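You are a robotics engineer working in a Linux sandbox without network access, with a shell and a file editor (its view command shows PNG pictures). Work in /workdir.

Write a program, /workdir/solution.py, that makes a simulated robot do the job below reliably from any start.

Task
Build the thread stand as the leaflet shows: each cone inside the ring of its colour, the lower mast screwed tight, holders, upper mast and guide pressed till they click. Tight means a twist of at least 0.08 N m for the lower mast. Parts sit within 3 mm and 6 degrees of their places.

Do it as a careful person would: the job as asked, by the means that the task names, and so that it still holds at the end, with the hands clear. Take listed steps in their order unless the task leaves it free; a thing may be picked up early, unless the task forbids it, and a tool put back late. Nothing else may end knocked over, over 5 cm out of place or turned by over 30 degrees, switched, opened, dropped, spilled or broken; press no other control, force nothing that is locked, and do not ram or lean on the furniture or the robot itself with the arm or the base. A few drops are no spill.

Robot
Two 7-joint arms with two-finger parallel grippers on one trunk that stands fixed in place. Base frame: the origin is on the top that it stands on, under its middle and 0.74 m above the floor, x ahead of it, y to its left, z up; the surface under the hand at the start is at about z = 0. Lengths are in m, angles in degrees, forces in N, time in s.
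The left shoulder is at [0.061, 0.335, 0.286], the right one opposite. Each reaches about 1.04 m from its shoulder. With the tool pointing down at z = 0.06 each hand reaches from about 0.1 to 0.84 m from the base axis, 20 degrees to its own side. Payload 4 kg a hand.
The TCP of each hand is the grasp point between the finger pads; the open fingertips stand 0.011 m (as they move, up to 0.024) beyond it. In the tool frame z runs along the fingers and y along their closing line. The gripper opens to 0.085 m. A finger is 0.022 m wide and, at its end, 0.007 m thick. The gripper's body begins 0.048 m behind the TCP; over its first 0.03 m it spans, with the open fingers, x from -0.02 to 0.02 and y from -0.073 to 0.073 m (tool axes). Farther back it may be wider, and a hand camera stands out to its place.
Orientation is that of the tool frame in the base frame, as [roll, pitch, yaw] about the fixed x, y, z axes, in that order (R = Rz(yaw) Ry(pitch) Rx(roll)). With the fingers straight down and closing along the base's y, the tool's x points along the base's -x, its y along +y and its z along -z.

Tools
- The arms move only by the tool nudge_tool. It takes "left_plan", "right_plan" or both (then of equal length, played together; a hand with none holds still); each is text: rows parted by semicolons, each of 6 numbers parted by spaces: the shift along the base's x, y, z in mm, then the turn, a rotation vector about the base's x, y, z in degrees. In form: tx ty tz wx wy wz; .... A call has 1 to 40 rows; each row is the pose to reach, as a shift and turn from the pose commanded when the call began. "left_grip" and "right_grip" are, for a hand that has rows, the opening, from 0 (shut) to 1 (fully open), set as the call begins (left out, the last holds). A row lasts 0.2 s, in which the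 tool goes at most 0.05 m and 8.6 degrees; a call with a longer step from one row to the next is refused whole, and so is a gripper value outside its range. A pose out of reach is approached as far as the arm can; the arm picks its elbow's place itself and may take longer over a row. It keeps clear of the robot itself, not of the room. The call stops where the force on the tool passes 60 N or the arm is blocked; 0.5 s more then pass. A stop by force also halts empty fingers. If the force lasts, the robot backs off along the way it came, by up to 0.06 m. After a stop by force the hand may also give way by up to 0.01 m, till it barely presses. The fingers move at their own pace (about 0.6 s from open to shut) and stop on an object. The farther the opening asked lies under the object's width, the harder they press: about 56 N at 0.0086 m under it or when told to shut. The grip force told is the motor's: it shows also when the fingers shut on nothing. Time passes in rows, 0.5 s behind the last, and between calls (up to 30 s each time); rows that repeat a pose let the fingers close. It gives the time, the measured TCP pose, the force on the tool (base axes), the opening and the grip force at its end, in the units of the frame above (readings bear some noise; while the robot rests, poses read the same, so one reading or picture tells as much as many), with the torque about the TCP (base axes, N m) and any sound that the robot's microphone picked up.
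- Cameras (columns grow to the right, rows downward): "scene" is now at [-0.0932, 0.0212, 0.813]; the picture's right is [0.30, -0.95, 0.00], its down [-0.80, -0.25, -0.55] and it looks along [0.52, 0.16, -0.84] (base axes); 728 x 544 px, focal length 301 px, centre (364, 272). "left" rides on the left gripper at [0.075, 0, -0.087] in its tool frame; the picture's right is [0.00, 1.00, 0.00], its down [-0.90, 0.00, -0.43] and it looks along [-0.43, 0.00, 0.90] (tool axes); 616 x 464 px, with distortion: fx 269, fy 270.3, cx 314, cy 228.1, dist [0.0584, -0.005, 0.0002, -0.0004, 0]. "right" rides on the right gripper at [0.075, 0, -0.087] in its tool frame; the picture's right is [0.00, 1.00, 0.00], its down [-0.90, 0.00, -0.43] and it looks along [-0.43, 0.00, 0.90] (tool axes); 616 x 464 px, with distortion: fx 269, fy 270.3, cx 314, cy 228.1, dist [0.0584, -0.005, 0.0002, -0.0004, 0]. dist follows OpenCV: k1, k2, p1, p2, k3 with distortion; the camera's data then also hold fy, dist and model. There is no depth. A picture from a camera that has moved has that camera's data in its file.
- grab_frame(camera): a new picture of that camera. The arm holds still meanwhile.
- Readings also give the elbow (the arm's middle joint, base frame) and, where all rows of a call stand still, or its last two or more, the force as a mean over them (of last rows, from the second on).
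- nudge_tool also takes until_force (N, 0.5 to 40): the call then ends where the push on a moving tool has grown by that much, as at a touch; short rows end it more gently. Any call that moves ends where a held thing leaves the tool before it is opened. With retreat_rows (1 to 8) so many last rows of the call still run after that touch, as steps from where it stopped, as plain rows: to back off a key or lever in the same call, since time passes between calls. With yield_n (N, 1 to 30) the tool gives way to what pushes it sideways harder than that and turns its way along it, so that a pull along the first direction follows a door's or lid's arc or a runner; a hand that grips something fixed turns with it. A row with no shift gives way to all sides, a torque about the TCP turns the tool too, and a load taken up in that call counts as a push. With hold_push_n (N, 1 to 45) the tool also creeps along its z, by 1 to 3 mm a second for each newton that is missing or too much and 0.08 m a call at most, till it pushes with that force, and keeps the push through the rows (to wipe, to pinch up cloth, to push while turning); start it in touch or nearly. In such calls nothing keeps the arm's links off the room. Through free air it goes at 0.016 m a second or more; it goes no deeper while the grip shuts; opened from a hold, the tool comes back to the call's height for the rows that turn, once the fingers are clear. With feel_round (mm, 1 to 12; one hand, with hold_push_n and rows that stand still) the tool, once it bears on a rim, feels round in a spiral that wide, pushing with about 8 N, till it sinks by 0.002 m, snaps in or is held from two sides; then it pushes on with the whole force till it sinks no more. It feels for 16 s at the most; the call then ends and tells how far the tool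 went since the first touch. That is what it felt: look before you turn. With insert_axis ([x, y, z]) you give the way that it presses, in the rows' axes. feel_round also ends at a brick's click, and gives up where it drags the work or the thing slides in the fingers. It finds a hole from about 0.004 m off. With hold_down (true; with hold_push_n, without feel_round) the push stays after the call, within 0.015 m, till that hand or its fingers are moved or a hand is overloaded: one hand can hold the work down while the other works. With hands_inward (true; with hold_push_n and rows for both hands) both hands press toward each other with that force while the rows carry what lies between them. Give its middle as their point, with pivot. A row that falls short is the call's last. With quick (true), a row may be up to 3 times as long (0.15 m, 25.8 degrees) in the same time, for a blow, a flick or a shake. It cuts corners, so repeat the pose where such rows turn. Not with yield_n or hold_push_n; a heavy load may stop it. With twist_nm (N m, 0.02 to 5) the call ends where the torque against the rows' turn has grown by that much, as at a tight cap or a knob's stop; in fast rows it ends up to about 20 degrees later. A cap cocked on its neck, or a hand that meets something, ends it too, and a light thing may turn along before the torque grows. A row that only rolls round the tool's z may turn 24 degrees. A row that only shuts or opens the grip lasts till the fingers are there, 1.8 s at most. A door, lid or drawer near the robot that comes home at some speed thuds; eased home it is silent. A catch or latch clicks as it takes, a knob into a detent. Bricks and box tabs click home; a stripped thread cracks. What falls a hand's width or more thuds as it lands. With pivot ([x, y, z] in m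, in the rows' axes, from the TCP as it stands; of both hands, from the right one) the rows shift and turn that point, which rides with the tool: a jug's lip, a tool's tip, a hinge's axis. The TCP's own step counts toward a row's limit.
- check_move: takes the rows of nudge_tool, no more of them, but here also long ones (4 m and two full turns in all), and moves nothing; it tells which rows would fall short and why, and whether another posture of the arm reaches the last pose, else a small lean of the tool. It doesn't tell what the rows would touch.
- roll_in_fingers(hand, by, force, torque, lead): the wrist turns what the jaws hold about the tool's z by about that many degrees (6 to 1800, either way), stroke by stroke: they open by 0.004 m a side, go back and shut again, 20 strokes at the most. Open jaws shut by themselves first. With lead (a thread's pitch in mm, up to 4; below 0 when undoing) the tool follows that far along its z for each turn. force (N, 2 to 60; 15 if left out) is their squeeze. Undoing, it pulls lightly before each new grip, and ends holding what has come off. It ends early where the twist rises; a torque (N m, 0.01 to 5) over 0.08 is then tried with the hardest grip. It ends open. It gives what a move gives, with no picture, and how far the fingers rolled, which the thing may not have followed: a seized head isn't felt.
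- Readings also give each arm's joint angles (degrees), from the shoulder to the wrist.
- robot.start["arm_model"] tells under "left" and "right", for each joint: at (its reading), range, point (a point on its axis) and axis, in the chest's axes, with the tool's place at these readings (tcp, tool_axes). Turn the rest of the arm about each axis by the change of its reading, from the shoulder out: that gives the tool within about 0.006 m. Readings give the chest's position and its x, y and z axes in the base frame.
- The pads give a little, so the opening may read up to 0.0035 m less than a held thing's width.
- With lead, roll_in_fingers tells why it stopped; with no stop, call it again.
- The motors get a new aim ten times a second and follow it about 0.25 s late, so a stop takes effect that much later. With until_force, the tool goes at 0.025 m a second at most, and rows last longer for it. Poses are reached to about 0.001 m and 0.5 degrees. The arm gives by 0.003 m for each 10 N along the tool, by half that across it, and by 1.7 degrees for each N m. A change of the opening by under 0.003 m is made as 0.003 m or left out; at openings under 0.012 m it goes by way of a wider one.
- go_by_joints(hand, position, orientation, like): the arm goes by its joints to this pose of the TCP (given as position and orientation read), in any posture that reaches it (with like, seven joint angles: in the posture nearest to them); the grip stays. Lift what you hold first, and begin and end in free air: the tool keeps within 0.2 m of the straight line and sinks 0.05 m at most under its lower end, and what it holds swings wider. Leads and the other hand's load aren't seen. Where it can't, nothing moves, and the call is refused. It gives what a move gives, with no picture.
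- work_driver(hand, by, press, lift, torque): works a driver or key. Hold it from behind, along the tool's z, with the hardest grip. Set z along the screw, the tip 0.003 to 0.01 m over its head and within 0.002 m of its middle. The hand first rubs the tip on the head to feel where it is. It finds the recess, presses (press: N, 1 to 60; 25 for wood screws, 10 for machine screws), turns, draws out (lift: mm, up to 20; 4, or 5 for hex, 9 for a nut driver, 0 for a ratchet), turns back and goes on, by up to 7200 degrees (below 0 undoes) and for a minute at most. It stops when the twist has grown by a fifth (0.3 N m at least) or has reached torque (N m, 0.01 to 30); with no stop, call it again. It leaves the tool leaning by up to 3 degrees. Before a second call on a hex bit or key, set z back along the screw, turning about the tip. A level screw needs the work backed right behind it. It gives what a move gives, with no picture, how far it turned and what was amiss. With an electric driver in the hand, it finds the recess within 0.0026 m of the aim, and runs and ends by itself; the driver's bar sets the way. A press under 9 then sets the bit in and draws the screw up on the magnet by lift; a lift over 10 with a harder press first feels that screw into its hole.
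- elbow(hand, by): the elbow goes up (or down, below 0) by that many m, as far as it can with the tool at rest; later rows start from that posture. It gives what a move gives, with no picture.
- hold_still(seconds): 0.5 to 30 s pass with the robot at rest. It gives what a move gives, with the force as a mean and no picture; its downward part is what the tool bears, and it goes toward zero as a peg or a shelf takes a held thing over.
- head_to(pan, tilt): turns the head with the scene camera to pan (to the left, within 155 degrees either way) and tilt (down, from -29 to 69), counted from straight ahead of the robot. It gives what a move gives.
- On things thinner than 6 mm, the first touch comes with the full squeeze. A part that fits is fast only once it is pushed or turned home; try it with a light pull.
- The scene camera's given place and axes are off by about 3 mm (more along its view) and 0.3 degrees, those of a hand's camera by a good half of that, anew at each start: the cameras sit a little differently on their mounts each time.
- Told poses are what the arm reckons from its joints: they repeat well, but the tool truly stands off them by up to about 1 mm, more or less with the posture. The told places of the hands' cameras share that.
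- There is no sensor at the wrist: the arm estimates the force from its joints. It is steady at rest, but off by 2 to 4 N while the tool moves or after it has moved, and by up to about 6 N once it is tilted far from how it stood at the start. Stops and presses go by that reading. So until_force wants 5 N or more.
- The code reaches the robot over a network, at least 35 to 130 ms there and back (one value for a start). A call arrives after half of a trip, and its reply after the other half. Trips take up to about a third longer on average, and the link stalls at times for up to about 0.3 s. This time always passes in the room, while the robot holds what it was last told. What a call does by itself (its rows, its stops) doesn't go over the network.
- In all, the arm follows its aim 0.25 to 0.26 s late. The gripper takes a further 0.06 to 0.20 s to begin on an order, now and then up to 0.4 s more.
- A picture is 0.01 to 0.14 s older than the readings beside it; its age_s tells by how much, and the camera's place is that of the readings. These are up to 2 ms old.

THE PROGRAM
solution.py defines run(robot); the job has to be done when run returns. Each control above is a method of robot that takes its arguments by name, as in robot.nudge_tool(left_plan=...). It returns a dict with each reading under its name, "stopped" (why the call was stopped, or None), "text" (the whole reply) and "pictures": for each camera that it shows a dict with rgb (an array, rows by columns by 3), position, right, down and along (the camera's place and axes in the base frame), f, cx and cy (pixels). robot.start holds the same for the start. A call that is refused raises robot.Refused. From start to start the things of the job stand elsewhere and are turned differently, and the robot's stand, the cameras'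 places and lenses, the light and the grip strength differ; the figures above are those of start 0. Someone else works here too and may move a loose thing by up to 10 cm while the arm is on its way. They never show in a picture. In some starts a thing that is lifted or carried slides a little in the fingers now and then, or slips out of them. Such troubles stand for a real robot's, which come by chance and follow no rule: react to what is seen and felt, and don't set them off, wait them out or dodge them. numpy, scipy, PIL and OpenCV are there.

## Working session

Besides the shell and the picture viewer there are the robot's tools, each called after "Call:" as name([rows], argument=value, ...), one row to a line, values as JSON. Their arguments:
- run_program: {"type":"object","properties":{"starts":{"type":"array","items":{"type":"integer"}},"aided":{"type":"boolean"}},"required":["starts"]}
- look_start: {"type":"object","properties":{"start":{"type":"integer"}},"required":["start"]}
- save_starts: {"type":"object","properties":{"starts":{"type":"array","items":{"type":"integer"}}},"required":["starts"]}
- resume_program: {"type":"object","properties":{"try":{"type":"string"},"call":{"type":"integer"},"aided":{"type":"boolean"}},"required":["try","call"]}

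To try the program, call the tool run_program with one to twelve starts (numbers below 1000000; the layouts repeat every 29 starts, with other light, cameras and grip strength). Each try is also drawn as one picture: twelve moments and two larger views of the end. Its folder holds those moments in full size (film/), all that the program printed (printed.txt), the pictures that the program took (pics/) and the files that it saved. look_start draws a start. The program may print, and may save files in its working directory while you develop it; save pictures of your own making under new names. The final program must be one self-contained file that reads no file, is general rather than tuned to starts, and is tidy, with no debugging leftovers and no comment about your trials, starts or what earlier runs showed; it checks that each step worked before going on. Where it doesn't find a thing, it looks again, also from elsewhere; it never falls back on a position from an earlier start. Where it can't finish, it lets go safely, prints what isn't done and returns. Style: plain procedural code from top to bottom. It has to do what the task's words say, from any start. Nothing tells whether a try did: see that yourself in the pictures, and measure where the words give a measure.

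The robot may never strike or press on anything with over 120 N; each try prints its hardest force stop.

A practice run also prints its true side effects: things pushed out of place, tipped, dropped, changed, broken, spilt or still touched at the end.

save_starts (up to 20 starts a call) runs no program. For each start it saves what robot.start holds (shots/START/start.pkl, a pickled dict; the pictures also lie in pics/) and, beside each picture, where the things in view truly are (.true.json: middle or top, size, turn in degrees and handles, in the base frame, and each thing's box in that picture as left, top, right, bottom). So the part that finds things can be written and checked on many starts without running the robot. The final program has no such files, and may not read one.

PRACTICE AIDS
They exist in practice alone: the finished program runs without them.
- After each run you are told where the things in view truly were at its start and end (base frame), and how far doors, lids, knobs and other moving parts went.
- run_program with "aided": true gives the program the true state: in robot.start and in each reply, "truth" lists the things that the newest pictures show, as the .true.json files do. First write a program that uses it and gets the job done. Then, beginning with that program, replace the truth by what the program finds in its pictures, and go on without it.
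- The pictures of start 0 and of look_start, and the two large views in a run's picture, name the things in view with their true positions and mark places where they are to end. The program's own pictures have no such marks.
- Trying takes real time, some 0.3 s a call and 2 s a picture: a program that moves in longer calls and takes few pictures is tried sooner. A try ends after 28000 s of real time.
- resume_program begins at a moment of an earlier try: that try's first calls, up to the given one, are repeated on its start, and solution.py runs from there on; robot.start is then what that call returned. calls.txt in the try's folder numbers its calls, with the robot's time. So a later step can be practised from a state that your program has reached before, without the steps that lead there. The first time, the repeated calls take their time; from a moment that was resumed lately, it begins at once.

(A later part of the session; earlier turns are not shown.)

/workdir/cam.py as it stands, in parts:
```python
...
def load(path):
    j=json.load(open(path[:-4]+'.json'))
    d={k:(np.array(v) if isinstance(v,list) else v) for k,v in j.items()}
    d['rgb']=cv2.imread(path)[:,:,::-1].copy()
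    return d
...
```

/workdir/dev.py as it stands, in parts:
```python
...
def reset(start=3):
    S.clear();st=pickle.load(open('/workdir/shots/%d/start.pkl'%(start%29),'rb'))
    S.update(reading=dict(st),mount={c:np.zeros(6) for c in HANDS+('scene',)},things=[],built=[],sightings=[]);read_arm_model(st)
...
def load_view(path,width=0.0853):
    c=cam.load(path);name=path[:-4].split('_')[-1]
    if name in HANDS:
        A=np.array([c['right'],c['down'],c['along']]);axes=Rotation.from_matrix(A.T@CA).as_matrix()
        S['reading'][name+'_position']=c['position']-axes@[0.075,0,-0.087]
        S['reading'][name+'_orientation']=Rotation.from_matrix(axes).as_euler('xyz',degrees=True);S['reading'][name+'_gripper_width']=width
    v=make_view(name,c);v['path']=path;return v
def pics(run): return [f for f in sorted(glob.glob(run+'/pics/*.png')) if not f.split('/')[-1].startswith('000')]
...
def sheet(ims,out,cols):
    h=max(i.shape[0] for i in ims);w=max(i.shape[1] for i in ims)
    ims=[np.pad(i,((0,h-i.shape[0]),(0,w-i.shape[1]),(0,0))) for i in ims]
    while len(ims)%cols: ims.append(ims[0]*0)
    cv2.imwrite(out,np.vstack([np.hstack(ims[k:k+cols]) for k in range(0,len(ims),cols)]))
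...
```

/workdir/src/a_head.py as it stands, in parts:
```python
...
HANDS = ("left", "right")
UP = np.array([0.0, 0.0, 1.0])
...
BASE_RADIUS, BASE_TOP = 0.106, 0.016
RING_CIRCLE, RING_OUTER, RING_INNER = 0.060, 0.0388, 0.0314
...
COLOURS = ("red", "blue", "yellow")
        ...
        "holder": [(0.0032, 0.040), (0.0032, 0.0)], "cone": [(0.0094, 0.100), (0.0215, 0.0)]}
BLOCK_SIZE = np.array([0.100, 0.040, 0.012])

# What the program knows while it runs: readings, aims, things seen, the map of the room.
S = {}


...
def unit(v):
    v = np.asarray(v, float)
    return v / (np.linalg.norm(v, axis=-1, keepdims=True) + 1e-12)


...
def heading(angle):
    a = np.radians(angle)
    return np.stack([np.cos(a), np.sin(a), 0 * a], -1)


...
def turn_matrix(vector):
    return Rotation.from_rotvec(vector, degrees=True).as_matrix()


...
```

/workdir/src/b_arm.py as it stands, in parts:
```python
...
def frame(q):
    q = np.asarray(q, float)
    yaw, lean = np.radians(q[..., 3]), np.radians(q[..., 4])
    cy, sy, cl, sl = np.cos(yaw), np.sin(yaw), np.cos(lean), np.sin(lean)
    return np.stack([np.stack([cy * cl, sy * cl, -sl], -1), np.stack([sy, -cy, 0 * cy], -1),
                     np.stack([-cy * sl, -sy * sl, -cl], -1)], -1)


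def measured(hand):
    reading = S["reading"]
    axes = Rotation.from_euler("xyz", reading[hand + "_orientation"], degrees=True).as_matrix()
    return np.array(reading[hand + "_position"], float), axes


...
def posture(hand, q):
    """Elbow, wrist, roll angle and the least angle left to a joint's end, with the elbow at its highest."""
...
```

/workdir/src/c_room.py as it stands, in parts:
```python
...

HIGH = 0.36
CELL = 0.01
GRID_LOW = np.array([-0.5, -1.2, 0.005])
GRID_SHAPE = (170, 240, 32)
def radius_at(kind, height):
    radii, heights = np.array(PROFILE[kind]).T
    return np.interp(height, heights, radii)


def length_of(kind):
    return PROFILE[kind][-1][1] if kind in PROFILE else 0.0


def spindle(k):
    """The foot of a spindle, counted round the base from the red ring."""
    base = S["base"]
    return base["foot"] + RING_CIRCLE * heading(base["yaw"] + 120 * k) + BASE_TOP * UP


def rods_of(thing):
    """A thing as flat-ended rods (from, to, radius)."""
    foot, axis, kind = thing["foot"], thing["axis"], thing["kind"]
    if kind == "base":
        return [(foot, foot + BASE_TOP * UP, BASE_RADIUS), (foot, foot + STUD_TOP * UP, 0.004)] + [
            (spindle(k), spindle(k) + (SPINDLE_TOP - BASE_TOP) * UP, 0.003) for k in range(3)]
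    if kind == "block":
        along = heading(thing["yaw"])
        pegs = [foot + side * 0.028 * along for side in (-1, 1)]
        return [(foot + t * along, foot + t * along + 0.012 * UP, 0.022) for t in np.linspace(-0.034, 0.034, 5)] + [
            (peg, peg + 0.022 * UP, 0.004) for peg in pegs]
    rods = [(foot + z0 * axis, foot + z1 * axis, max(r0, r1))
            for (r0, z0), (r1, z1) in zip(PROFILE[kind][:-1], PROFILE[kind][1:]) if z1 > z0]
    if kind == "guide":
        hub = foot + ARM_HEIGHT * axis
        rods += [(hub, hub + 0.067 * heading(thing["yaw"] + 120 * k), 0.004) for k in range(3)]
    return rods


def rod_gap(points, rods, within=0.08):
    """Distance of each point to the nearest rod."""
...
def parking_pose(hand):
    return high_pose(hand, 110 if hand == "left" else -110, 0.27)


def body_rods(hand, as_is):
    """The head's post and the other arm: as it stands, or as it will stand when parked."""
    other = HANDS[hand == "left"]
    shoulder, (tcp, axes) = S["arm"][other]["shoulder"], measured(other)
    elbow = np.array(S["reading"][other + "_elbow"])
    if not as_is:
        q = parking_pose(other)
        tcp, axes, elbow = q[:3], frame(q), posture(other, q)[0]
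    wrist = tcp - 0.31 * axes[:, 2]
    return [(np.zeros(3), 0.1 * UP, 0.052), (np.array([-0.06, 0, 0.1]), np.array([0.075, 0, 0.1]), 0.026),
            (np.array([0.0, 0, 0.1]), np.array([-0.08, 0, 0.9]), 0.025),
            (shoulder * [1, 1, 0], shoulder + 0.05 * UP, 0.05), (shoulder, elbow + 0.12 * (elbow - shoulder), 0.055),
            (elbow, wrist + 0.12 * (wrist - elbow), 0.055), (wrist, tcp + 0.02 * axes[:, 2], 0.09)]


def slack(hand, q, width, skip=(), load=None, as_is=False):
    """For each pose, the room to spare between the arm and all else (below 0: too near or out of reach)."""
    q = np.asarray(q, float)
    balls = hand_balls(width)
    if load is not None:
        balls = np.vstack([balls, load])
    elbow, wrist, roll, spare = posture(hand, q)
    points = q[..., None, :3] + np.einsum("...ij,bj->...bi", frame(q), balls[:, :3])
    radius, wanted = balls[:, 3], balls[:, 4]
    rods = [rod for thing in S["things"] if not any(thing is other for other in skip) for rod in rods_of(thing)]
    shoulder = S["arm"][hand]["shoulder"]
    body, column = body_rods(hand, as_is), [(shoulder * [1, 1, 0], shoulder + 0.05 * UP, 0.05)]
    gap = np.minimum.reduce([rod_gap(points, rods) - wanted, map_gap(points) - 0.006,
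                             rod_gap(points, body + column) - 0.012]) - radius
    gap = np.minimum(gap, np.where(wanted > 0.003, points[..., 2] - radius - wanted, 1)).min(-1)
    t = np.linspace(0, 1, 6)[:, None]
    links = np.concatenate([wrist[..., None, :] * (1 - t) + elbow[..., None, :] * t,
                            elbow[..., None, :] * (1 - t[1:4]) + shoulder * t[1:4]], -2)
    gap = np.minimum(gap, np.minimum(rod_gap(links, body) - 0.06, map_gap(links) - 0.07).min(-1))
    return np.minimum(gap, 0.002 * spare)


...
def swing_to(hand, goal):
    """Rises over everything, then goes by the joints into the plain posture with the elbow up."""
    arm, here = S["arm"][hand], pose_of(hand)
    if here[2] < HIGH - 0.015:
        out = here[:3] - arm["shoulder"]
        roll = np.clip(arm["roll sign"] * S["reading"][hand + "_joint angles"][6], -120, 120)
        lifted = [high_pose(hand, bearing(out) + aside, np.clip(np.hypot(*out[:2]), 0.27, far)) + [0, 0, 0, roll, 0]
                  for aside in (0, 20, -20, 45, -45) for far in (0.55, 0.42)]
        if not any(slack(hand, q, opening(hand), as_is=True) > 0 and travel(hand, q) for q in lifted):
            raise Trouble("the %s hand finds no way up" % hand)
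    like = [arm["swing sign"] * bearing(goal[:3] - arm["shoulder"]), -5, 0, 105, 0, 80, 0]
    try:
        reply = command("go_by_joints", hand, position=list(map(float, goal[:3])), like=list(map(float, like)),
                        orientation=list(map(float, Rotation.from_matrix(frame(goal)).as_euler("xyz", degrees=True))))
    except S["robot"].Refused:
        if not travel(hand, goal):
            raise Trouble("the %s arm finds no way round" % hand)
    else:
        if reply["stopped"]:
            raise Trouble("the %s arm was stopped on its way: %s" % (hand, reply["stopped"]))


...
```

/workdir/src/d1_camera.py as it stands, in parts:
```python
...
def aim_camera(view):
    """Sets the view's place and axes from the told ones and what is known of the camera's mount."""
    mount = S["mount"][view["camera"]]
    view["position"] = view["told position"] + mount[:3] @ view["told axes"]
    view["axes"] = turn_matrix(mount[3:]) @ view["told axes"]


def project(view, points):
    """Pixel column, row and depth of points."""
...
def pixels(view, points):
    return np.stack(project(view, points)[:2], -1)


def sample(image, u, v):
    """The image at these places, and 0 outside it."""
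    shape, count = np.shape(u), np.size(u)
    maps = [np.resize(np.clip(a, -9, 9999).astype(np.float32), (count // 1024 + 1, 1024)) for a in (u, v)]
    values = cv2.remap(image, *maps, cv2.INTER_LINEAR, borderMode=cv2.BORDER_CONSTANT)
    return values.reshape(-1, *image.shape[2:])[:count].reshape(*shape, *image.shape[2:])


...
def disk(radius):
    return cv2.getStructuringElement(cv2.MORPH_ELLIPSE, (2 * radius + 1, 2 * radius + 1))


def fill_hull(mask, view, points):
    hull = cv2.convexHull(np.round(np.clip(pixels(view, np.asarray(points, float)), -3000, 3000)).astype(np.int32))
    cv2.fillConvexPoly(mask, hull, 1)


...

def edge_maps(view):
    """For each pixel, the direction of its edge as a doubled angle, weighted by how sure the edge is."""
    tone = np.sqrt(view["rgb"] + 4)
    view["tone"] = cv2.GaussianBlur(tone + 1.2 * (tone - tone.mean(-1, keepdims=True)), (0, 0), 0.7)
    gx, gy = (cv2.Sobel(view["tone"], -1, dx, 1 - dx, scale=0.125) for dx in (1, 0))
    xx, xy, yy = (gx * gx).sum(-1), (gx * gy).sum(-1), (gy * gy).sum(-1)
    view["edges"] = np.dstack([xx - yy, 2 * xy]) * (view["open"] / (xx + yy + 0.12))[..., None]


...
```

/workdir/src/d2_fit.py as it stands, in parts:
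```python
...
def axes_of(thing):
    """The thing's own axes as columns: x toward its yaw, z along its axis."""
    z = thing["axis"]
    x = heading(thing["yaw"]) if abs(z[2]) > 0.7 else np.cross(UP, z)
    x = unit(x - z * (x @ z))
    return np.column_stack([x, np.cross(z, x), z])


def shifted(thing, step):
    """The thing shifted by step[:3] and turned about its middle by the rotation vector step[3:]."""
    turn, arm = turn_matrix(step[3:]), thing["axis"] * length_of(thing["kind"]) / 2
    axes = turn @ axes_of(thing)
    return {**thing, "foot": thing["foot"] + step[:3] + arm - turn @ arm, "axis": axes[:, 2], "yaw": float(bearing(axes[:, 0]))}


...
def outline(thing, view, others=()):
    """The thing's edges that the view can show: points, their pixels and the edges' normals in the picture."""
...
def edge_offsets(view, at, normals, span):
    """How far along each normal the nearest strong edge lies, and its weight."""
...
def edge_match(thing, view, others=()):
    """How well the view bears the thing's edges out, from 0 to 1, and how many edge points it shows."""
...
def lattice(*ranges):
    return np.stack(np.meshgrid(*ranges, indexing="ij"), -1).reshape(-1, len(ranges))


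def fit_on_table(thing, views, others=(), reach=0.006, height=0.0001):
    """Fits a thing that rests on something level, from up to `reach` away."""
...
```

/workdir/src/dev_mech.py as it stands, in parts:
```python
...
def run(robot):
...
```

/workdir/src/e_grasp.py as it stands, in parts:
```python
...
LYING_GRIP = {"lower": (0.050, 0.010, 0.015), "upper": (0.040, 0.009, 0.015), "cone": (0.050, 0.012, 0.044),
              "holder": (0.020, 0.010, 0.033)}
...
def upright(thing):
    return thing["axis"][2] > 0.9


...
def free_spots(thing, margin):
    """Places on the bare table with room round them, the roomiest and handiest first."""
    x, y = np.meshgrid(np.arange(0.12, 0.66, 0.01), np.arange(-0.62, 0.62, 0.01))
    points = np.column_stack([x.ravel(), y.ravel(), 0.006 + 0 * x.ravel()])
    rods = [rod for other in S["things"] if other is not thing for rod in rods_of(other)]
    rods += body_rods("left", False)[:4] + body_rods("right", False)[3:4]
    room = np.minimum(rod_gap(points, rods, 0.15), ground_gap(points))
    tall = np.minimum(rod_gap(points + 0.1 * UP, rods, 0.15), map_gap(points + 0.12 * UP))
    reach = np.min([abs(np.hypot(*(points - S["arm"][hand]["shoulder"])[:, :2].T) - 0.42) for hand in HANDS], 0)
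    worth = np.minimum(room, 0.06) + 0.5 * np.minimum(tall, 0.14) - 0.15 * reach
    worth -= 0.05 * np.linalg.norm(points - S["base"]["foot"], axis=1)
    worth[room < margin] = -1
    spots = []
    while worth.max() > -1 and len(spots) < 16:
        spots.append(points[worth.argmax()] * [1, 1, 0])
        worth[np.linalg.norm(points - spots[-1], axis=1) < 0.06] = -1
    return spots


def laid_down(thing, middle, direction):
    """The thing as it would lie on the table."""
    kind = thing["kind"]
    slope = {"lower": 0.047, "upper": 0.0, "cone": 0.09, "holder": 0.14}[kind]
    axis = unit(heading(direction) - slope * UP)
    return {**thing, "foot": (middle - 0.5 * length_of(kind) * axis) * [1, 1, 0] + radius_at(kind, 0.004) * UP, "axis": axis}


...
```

View /workdir/tmp/m.jpg

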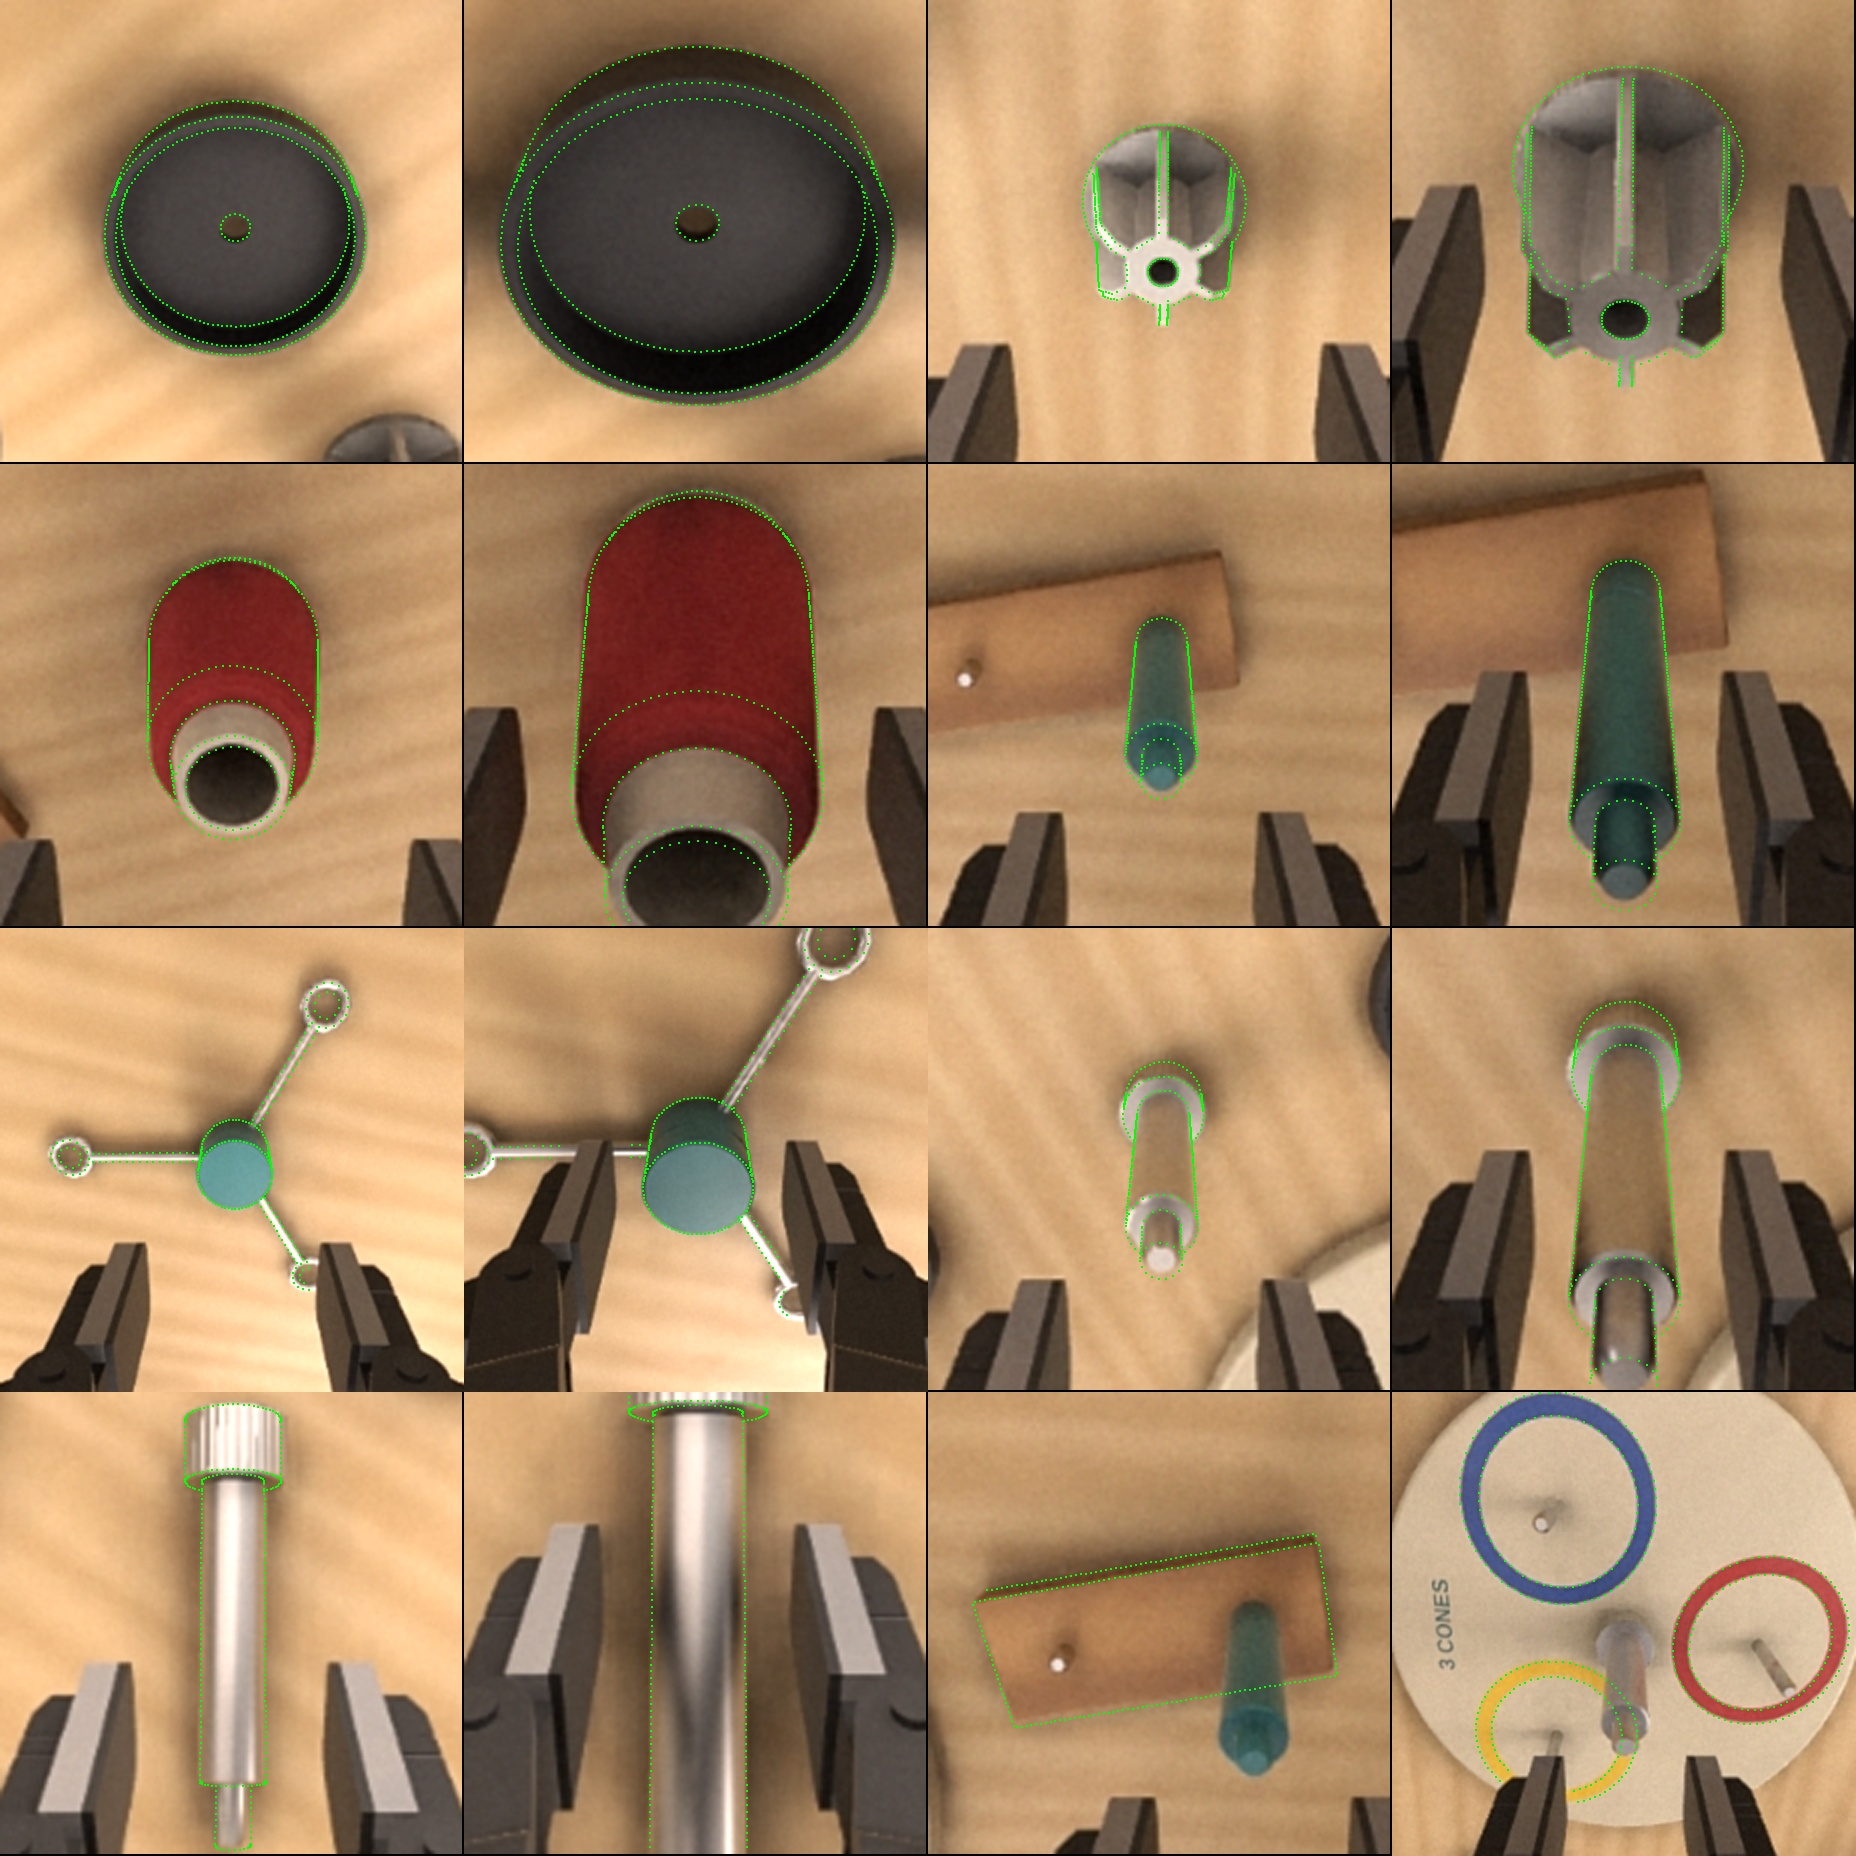

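```bash
cd /workdir && cat > src/d3_find.py <<'EOF'


# ---------------------------------------------------------------- finding things

PLAN_CELL = 0.0025
MATERIALS = ("dark", "pale", "grey", "teal", "wood") + COLOURS
# For each kind its material, and the levels at which to look for it when it stands.
LOOKS = {"cup": ("dark", (0.008,)), "holder": ("pale", (0.018, 0.03)), "cone": (None, (0.03, 0.05, 0.075)),
         "upper": ("teal", (0.03, 0.05, 0.07)), "guide": ("teal", (0.018,)), "lower": ("grey", (0.008, 0.018, 0.085)),
         "block": ("wood", (0.008,))}


def material_of(thing):
    return thing.get("colour") or LOOKS[thing["kind"]][0]


def mark_bulk(view):
    """Tells bare table from big things such as leaflets and arms, which may hide parts."""
    scale = view["f"] / view["position"][2]
    bare = (view["class"]["table"] + view["class"]["mat"] * view["open"] > 0.5).astype(np.uint8)
    bare = cv2.morphologyEx(cv2.medianBlur(bare, 3), cv2.MORPH_OPEN, disk(1))
    labels, sizes = cv2.connectedComponentsWithStats(bare, connectivity=4)[1:3]
    view["bare"] = (bare > 0) & (sizes[labels, cv2.CC_STAT_AREA] > (0.12 * scale) ** 2)
    rest = (~view["bare"] & (view["open"] > 0)).astype(np.uint8)
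    core = cv2.distanceTransform(rest, cv2.DIST_L2, 3) > 0.045 * scale
    view["bulk"] = cv2.distanceTransform((~core).astype(np.uint8), cv2.DIST_L2, 3) < 0.045 * scale
    view["plain"] = view["open"] * ~view["bulk"]


def plan_grid(centre, half):
    steps = np.arange(-half, half, PLAN_CELL, dtype=np.float32)
    return np.stack(np.meshgrid(np.float32(centre[0]) + steps, np.float32(centre[1]) + steps, [np.float32(0)], indexing="ij"), -1)[:, :, 0]


def layer(views, grid, height, mask):
    """What the views show, on the mean, of each material on a level plane."""
    total, weight = np.zeros((*grid.shape[:2], len(MATERIALS)), np.float32), np.float32(0.02)
    for view in views:
        u, v, depth = project(view, grid + np.float32(height) * UP.astype(np.float32))
        share = cv2.remap(view[mask], u, v, cv2.INTER_LINEAR) * (0.4 / np.maximum(depth, 0.3)) ** 2 * (depth > 0.05)
        total += share[..., None] * cv2.remap(np.dstack([view["class"][name] for name in MATERIALS]), u, v, cv2.INTER_LINEAR)
        weight = weight + share
    return dict(zip(MATERIALS, (total / weight[..., None]).transpose(2, 0, 1).copy()))


def contrast(image, gap, inside, outside):
    """The image's mean where a shape's gap lies in one range, less its mean where it lies in another."""
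    inner, outer = (((gap >= low) & (gap <= high)).astype(np.float32) for low, high in (inside, outside))
    return cv2.filter2D(image, -1, inner / inner.sum() - 0.8 * outer / outer.sum())


def peaks(score, count, apart):
    """The cells of the highest local maxima."""
    cells = np.argwhere((score == ndimage.maximum_filter(score, int(2 * apart / PLAN_CELL) + 1)) & (score > 0.08))
    return [tuple(cell) for cell in cells[np.argsort(-score[tuple(cells.T)])][:count]]


def find_base(views, centre, half):
    """The base by its three rings, or None."""
    grid = plan_grid(centre, half)
    colours, gap = layer(views, grid, BASE_TOP, "open"), np.linalg.norm(plan_grid((0, 0), 0.0525)[1:, 1:], axis=-1)
    rings = [np.sqrt(np.maximum(contrast(colours[colour], gap, (RING_INNER, RING_OUTER), (RING_OUTER + 0.004, 0.052)), 0))
             for colour in COLOURS]
    yaws = np.arange(0, 360, 4)
    scores = np.array([sum(np.roll(ring, -np.round(RING_CIRCLE * heading(yaw + 120 * k)[:2] / PLAN_CELL).astype(int), (0, 1))
                           for k, ring in enumerate(rings)) / 3 for yaw in yaws])
    best, found = 0.3, None
    for cell in peaks(scores.max(0), 4, 0.03):
        base = {"kind": "base", "foot": grid[cell].astype(float), "axis": UP, "yaw": float(yaws[scores[(slice(None), *cell)].argmax()])}
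        base = fit_on_table(base, views, built_parts(base))
        worth = min(base_match(base, views), 2 * scores.max(0)[cell])
        if worth > best:
            best, found = worth, base
    return found


def base_match(base, views):
    matches = np.array([edge_match(base, view, built_parts(base)) for view in views])
    return float(matches[:, 0] @ matches[:, 1] / (matches[:, 1].sum() + 20))


def calibrate(views):
    """Finds how each camera sits on its mount, and the base's place, from the rings in all views."""
    cameras = sorted({view["camera"] for view in views})
    for span in (3.0, 2.0, 1.5):
        base, seen = S["base"], []
        for view in views:
            points, at, normals = outline(base, view, built_parts(base))
            if len(points) > 30 and base_match(base, [view]) > (0.3 if span < 3 else -1):
                offsets, weights = edge_offsets(view, at, normals, span)
                seen.append((view, points - base["foot"], at + offsets[:, None] * normals, normals, np.sqrt(weights * 60 / len(points))))
        if not seen:
            return

        def misfit(x):
            mounts = x[3:].reshape(-1, 6) * [0.0015, 0.0015, 0.002, 0.18, 0.18, 0.18]
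            S["mount"].update({camera: mount * (1 if camera in HANDS else 1.8) for camera, mount in zip(cameras, mounts)})
            errors = [x[3:], 0.01 * x[:3]]
            for view, points, found, normals, weights in seen:
                aim_camera(view)
                moved = base["foot"] + 0.001 * np.r_[x[:2], 0] + points @ turn_matrix(x[2] * UP).T
                errors.append(weights * ((pixels(view, moved) - found) * normals).sum(1))
            return np.concatenate(errors)

        x = least_squares(misfit, np.zeros(3 + 6 * len(cameras)), loss="soft_l1", f_scale=1.0, max_nfev=8).x
        misfit(x)
        base.update(shifted(base, np.r_[0.001 * x[:2], 0, 0, 0, x[2]]))
        for view in views:
            aim_camera(view)


def colour_match(thing, view, others=()):
    """The share of the thing's body in the view that shows its material."""
    kind, axes = thing["kind"], axes_of(thing)
    if kind == "block":
        local = lattice(np.linspace(-0.045, 0.045, 10), [-0.014, 0, 0.014], [BLOCK_SIZE[2]])
    else:
        heights = np.linspace(0.15, 0.6 if kind == "cone" else 0.9, 8) * length_of(kind)
        local = np.vstack([0.45 * radius_at(kind, h) * heading(np.arange(0, 360, 60) + 3000 * h) + h * UP for h in heights])
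    at = pixels(view, thing["foot"] + local @ axes.T).T
    shown = sample(view["open"], *at)
    return float(shown @ sample(view["class"][material_of(thing)], *at) / (shown.sum() + 1))


def likeness(thing, views):
    """How well the views that show the thing best bear it out, by edges and by colour."""
    scores = []
    for view in views:
        match, count = edge_match(thing, view)
        if count:
            colour = 1 if thing["kind"] == "lower" and upright(thing) else colour_match(thing, view)
            scores.append(match * min(1, 0.25 + colour) * min(1, count / 50))
    return float(np.mean(sorted(scores + [0.0, 0.0])[-3:]))


def guesses(wanted, lying, layers, grid, free):
    """Rough places of a kind of thing, from the shapes that its material makes on the level planes."""
    kind, material, offsets = wanted["kind"], material_of(wanted), plan_grid((0, 0), 0.075)[1:, 1:]
    if kind == "block" or lying:
        turns, scores = np.arange(0, 180 if kind == "block" else 360, 10), []
        for turn in turns:
            along, aside = offsets @ heading(turn), abs(offsets @ heading(turn + 90))
            if kind == "block":
                gap, level = np.maximum(abs(along) - BLOCK_SIZE[0] / 2, aside - BLOCK_SIZE[1] / 2), 0.008
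            else:
                gap = np.maximum(abs(along) - length_of(kind) / 2, aside - radius_at(kind, along + length_of(kind) / 2))
                level = 0.008 if radius_at(kind, 0.004) < 0.015 else 0.018
            scores.append(contrast(layers[level][material], gap, (-1, -0.002), (0.003, 0.012)))
        scores = np.array(scores)
        found = [(grid[cell].astype(float), float(turns[scores[(slice(None), *cell)].argmax()]))
                 for cell in peaks(scores.max(0) * free, 6, 0.02)]
        if kind == "block":
            return [{**wanted, "foot": middle, "axis": UP, "yaw": turn} for middle, turn in found]
        return [laid_down({**wanted, "yaw": 0.0}, middle, turn + flip) for middle, turn in found for flip in (0, 180)]
    score = np.mean([contrast(layers[level][material], np.linalg.norm(offsets, axis=-1) - radius_at(kind, level),
                              (-1, -0.25 * radius_at(kind, level)), (0.007, 0.016)) for level in LOOKS[kind][1]], 0)
    turns = {"holder": (0, 15, 30, 45), "guide": range(0, 120, 15)}.get(kind, (0,))
    return [{**wanted, "foot": grid[cell] + height * UP, "axis": UP, "yaw": float(turn)}
            for cell in peaks(score * free, 8 if kind in ("cup", "holder", "lower") else 3, 0.015)
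            for turn in turns for height in ((0, BLOCK_SIZE[2]) if kind == "upper" else (0,))]


def views_on(thing, views, count=5):
    """The views that show a thing from nearest and most plainly."""
    middle = thing["foot"] + thing["axis"] * length_of(thing["kind"]) / 2
    probes = middle + lattice([-0.02, 0, 0.02], [-0.02, 0, 0.02], [0.0])
    worth = [sample(view["plain"], *pixels(view, probes).T).mean() ** 2 / np.linalg.norm(view["position"] - middle) ** 2 for view in views]
    return [views[k] for k in np.argsort(worth)[::-1][:count] if worth[k] > 0.3]


def find_things(views, wanted, centre, half):
    """As many of the wanted things as the views show, each with its likeness."""
    grid = plan_grid(centre, half)
    layers = {level: layer(views, grid, level, "plain") for level in {level for _, levels in LOOKS.values() for level in levels}}
    free = np.linalg.norm(grid - S["base"]["foot"], axis=-1) > 0.03
    found, missing = [], list(wanted)
    for lying in (False, True):
        trials = []
        for sort in {(w["kind"], w.get("colour")): w for w in missing}.values():
            for lies in (False, True) if sort["kind"] == "lower" and not lying else (lying,):
                for guess in guesses(sort, lies, layers, grid, free) if not lies or sort["kind"] in LYING_GRIP else []:
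                    near = views_on(guess, views)
                    if near:
                        thing = fit_on_table(guess, near[:4], reach=0.005, height=0.004 if lies else 0.0001)
                        trials.append({**thing, "likeness": likeness(thing, near)})
        S["trials"] += trials
        for thing in sorted(trials, key=lambda t: -t["likeness"]):
            want = next((w for w in missing if (w["kind"], w.get("colour")) == (thing["kind"], thing.get("colour"))), None)
            middle = thing["foot"] + thing["axis"] * length_of(thing["kind"]) / 2
            taken = [other for other in found + built_parts(S["base"]) if "block" not in (other["kind"], thing["kind"])]
            if want and thing["likeness"] > 0.4 and rod_gap(middle[None], [r for t in taken for r in rods_of(t)])[0] > 0.002:
                found.append(thing)
                missing = [w for w in missing if w is not want]
    return found, missing


def map_room(views):
    """Maps what else stands about: all below the tallest thing's height that no view has seen through."""
    cells = np.stack(np.meshgrid(*[np.float32(low) + CELL * np.arange(n, dtype=np.float32) for low, n in zip(GRID_LOW, GRID_SHAPE)],
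                                 indexing="ij"), -1)
    through, ground = np.zeros(GRID_SHAPE, bool), np.zeros(GRID_SHAPE[:2], bool)
    for view in views:
        known = np.zeros(view["bare"].shape, np.uint8)
        for thing in S["things"]:
            for a, b, radius in rods_of(thing):
                across = axes_of({"axis": unit(b - a), "yaw": 0.0})
                rim = (radius + 0.006) * heading(np.arange(0, 360, 30)) @ across.T
                if project(view, a)[2] > 0.1:
                    fill_hull(known, view, np.vstack([a + rim - 0.005 * across[:, 2], b + rim + 0.005 * across[:, 2]]))
        clear = np.pad(view["bare"] | (known > 0) & (view["plain"] > 0), 1).astype(np.uint8)
        margin = cv2.distanceTransform(clear, cv2.DIST_L2, 3)[1:-1, 1:-1].copy()
        u, v, depth = project(view, cells)
        seen = (sample(margin, u, v) * depth > 0.006 * view["f"]) & (depth > 0.03)
        through |= seen
        ground |= seen[:, :, 0]
    rods = [rod for thing in S["things"] for rod in rods_of(thing)] + fixed_rods()
    plan = cells[:, :, 0].astype(float)
    owned = np.min([rod_gap(plan + height * UP, rods) for height in (0.0, 0.095)], 0) < 0.014
    occupied = ~through & ~(ground | owned)[..., None] & (cells[..., 2] < TALLEST)
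    occupied &= ndimage.binary_opening(occupied.any(-1), np.ones((2, 2)))[..., None]
    S["room"] = CELL * (ndimage.distance_transform_edt(~occupied) - ndimage.distance_transform_edt(occupied))
    S["ground"] = CELL * (ndimage.distance_transform_edt(ground | owned) - 1)
EOF
python3 - <<'EOF'
p='/workdir/src/c_room.py';s=open(p).read()
s=s.replace("HIGH = 0.36\n","TALLEST, HIGH = 0.27, 0.36\n")
a=s.index("def body_rods");b=s.index("def slack")
s=s[:a]+'''def fixed_rods():
    """The head's post and the arms' columns."""
    return [(np.zeros(3), 0.1 * UP, 0.052), (np.array([-0.06, 0, 0.1]), np.array([0.075, 0, 0.1]), 0.026),
            (np.array([0.0, 0, 0.1]), np.array([-0.08, 0, 0.9]), 0.025)] + [
        (S["arm"][hand]["shoulder"] * [1, 1, 0], S["arm"][hand]["shoulder"] + 0.05 * UP, 0.05) for hand in HANDS]


def other_arm(hand, as_is):
    """The other arm: as it stands, or as it will stand when parked."""
    other = HANDS[hand == "left"]
    shoulder, (tcp, axes) = S["arm"][other]["shoulder"], measured(other)
    elbow = np.array(S["reading"][other + "_elbow"])
    if not as_is:
        q = parking_pose(other)
        tcp, axes, elbow = q[:3], frame(q), posture(other, q)[0]
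    wrist = tcp - 0.31 * axes[:, 2]
    return [(shoulder, elbow + 0.12 * (elbow - shoulder), 0.055), (elbow, wrist + 0.12 * (wrist - elbow), 0.055),
            (wrist, tcp + 0.02 * axes[:, 2], 0.09)]


'''+s[b:]
s=s.replace('''    body, column = body_rods(hand, as_is), [(shoulder * [1, 1, 0], shoulder + 0.05 * UP, 0.05)]
''','''    body = fixed_rods() + other_arm(hand, as_is)
''').replace("rod_gap(points, body + column)","rod_gap(points, body)")
s=s.replace('''    gap = np.minimum(gap, np.minimum(rod_gap(links, body) - 0.06''','''    body = [rod for rod in body if np.linalg.norm(rod[1] - shoulder) > 0.06]
    gap = np.minimum(gap, np.minimum(rod_gap(links, body) - 0.06''')
a=s.index("def spindle");b=s.index("def rods_of")
s=s[:a]+'''def spindle(base, k):
    """The foot of a spindle, counted round the base from the red ring."""
    return base["foot"] + RING_CIRCLE * heading(base["yaw"] + 120 * k) + BASE_TOP * UP


def seat_of(base, kind, k):
    """A part as it sits on the base when fitted; its entry is how far above that it first meets the stand."""
    height, entry = SEAT[kind]
    foot = spindle(base, k) if kind in ("cup", "holder", "cone") else base["foot"] + BASE_TOP * UP
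    return {"kind": kind, "foot": foot + (height - BASE_TOP) * UP, "axis": UP, "yaw": base["yaw"], "entry": entry,
            **({"colour": COLOURS[k]} if kind == "cone" else {})}


def built_parts(base):
    return [seat_of(base, kind, k) for kind, k in S["built"]]


'''+s[b:]
s=s.replace("(spindle(k), spindle(k) +","(spindle(thing, k), spindle(thing, k) +")
open(p,'w').write(s)
p='/workdir/src/a_head.py';s=open(p).read()
s=s.replace('''BLOCK_SIZE = np.array([0.100, 0.040, 0.012])
''','''BLOCK_SIZE = np.array([0.100, 0.040, 0.012])
# The height of a fitted part's foot, and how far above that the part first meets what it goes onto.
SEAT = {"lower": (0.016, 0.012), "cup": (0.016, 0.051), "holder": (0.0195, 0.048), "cone": (0.020, 0.047),
        "upper": (0.101, 0.014), "guide": (0.176, 0.011)}
''')
open(p,'w').write(s)
p='/workdir/src/e_grasp.py';s=open(p).read()
s=s.replace('''    rods += body_rods("left", False)[:4] + body_rods("right", False)[3:4]
''','''    rods += fixed_rods()
''')
open(p,'w').write(s)
p='/workdir/src/d1_camera.py';s=open(p).read()
s=s.replace("    edge_maps(view)\n    return view","    edge_maps(view)\n    mark_bulk(view)\n    return view")
open(p,'w').write(s)
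EOF
cat > t_find.py <<'EOF'
exec(open('dev.py').read())
WANT=[{'kind':k} for k in ['block','lower','upper','guide']+['cup']*3+['holder']*3]+[{'kind':'cone','colour':c} for c in COLOURS]
NAMES={'cup':'cone cup','holder':'cone holder','lower':'lower mast','upper':'upper mast','guide':'thread guide','cone':'thread cone','base':'stand base','block':'peg block'}
def err(t,tr):
    c=[x for x in tr if (t.get('colour','')+' '+NAMES[t['kind']]).strip() in x['name']]
    m=t['foot']+t['axis']*length_of(t['kind'])/2
    if t['kind']=='guide': c=[{**x,'centre':np.array(x['centre'])-0.015*heading(x['yaw']-90)} for x in c]
    n=2 if t['kind'] in('base','block') else 3
    return 1000*min([np.linalg.norm((m-x['centre'])[:n]) for x in c]+[9])
def go(run,show=False):
    start=int(run.split('start')[-1]);reset(start);S['trials']=[]
    log=json.load(open(run+'/truth.json'));tr={}
    tr=[x for l in log[1:] for x in l if 'size' in x]
    t0=time.time();views=[load_view(p) for p in pics(run)]
    b=find_base(views[:1],(0.35,0),0.6);e0=b and (round(err(b,tr),1),round(base_match(b,views[:1]),2))
    b=S['base']=find_base(views,b['foot'] if b else (0.35,0),0.15 if b else 0.6);t1=time.time()
    calibrate(views);t2=time.time()
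    found,missing=find_things(views,WANT,b['foot'],0.6);t3=time.time()
    S['things']=[b]+found;map_room(views);t4=time.time()
    false={}
    for t in S['trials']:
        if err(t,tr)>12: false[t['kind']]=max(false.get(t['kind'],0),round(t['likeness'],2))
    print(run[5:],'base',e0,round(err(b,tr),1),round(base_match(b,views),2),'t %.0f %.0f %.0f %.0f'%(t1-t0,t2-t1,t3-t2,t4-t3),'MISSING' if missing else '',missing or '')
    print('   ',' '.join('%s %.2f/%.0f'%(t['kind'][:3],t['likeness'],err(t,tr)) for t in sorted(found,key=lambda t:t['kind'])),'| false',false)
    pickle.dump({k:S[k] for k in ('things','room','ground','mount')},open('tmp/world_%d.pkl'%start,'wb'))
    return views
if __name__=='__main__':
    for r in sys.argv[1:]: go(r)
EOF
python3 t_find.py runs/011_start16 runs/011_start22 runs/009_start0
```

```text
011_start16 base (np.float64(5.4), 0.8) 0.8 0.93 t 1 0 7 1 MISSING [{'kind': 'lower'}, {'kind': 'holder'}]
    blo 0.72/2 con 0.73/1 con 0.67/0 con 0.59/0 cup 0.76/1 cup 0.74/1 cup 0.69/1 gui 0.63/2 hol 0.65/2 hol 0.54/3 upp 0.70/1 | false {'block': 0.14, 'lower': 0.27, 'upper': 0.59, 'guide': 0.09, 'cup': 0.15, 'holder': 0.2, 'cone': 0.07}
011_start22 base (np.float64(7.5), 0.83) 1.4 0.93 t 1 0 6 1 MISSING [{'kind': 'lower'}]
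    blo 0.68/1 con 0.74/2 con 0.48/4 con 0.43/5 cup 0.76/2 cup 0.74/2 cup 0.73/1 gui 0.68/2 hol 0.63/2 hol 0.62/2 hol 0.52/2 upp 0.75/1 | false {'block': 0.19, 'lower': 0.22, 'upper': 0.56, 'guide': 0.11, 'cup': 0.13, 'holder': 0.12, 'cone': 0.09}
009_start0 base (np.float64(1.3), 0.8) 1.2 0.94 t 1 0 5 1  
    blo 0.68/2 con 0.76/0 con 0.73/3 con 0.66/2 cup 0.80/1 cup 0.77/1 cup 0.71/2 gui 0.64/2 hol 0.63/2 hol 0.62/1 hol 0.60/1 low 0.60/2 upp 0.74/2 | false {'block': 0.12, 'lower': 0.26, 'upper': 0.64, 'guide': 0.12, 'cup': 0.2, 'holder': 0.12, 'cone': 0.06}
```

```bash
cd /workdir && cat > tmp/t.py <<'EOF'
exec(open('t_find.py').read().replace("__name__=='__main__'","0"))
out=[]
for run in ('runs/011_start16','runs/011_start22'):
    views=go(run);tr=[x for l in json.load(open(run+'/truth.json'))[1:] for x in l if 'size' in x]
    for t in S['trials']:
        if t['kind'] in('lower',) and err(t,tr)<40: print(t['kind'],t['foot'],t['axis'],round(t['likeness'],2),round(err(t,tr),1))
    grid=plan_grid(S['base']['foot'],0.45)
    for lv in (0.008,0.03):
        L=layer(views,grid,lv,'plain');out.append(cv2.resize((255*np.clip(np.dstack([L['grey']+L['blue']+L['teal'],L['pale']+L['teal']+L['yellow'],L['pale']+L['red']+L['wood']+L['yellow']]),0,1)).astype(np.uint8)[::-1,::-1],None,fx=2,fy=2))
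sheet(out,'tmp/m.jpg',2)
EOF
python3 tmp/t.py
```

```text
011_start16 base (np.float64(5.4), 0.8) 0.8 0.93 t 2 0 7 1 MISSING [{'kind': 'lower'}, {'kind': 'holder'}]
    blo 0.72/2 con 0.73/1 con 0.67/0 con 0.59/0 cup 0.76/1 cup 0.74/1 cup 0.69/1 gui 0.63/2 hol 0.65/2 hol 0.54/3 upp 0.70/1 | false {'block': 0.14, 'lower': 0.27, 'upper': 0.59, 'guide': 0.09, 'cup': 0.15, 'holder': 0.2, 'cone': 0.07}
lower [ 0.1941 -0.3393  0.0082] [ 0.6246  0.7804 -0.0277] 0.38 3.2
lower [ 0.2587 -0.26    0.0078] [-0.6339 -0.7734 -0.0089] 0.31 4.4
lower [ 0.1941 -0.3393  0.0082] [ 0.6246  0.7804 -0.0277] 0.38 3.2
lower [ 0.2587 -0.26    0.0078] [-0.6339 -0.7734 -0.0089] 0.31 4.4
011_start22 base (np.float64(7.5), 0.83) 1.4 0.93 t 1 0 7 1 MISSING [{'kind': 'lower'}]
    blo 0.68/1 con 0.74/2 con 0.48/4 con 0.43/5 cup 0.76/2 cup 0.74/2 cup 0.73/1 gui 0.68/2 hol 0.63/2 hol 0.62/2 hol 0.52/2 upp 0.75/1 | false {'block': 0.19, 'lower': 0.22, 'upper': 0.56, 'guide': 0.11, 'cup': 0.13, 'holder': 0.12, 'cone': 0.09}
lower [0.2937 0.0446 0.0126] [ 0.9229  0.383  -0.0389] 0.35 2.9
lower [0.3894 0.0806 0.0108] [-0.9546 -0.2959 -0.0343] 0.31 4.3
lower [0.2937 0.0446 0.0126] [ 0.9229  0.383  -0.0389] 0.35 2.9
lower [0.3894 0.0806 0.0108] [-0.9546 -0.2959 -0.0343] 0.31 4.3
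```

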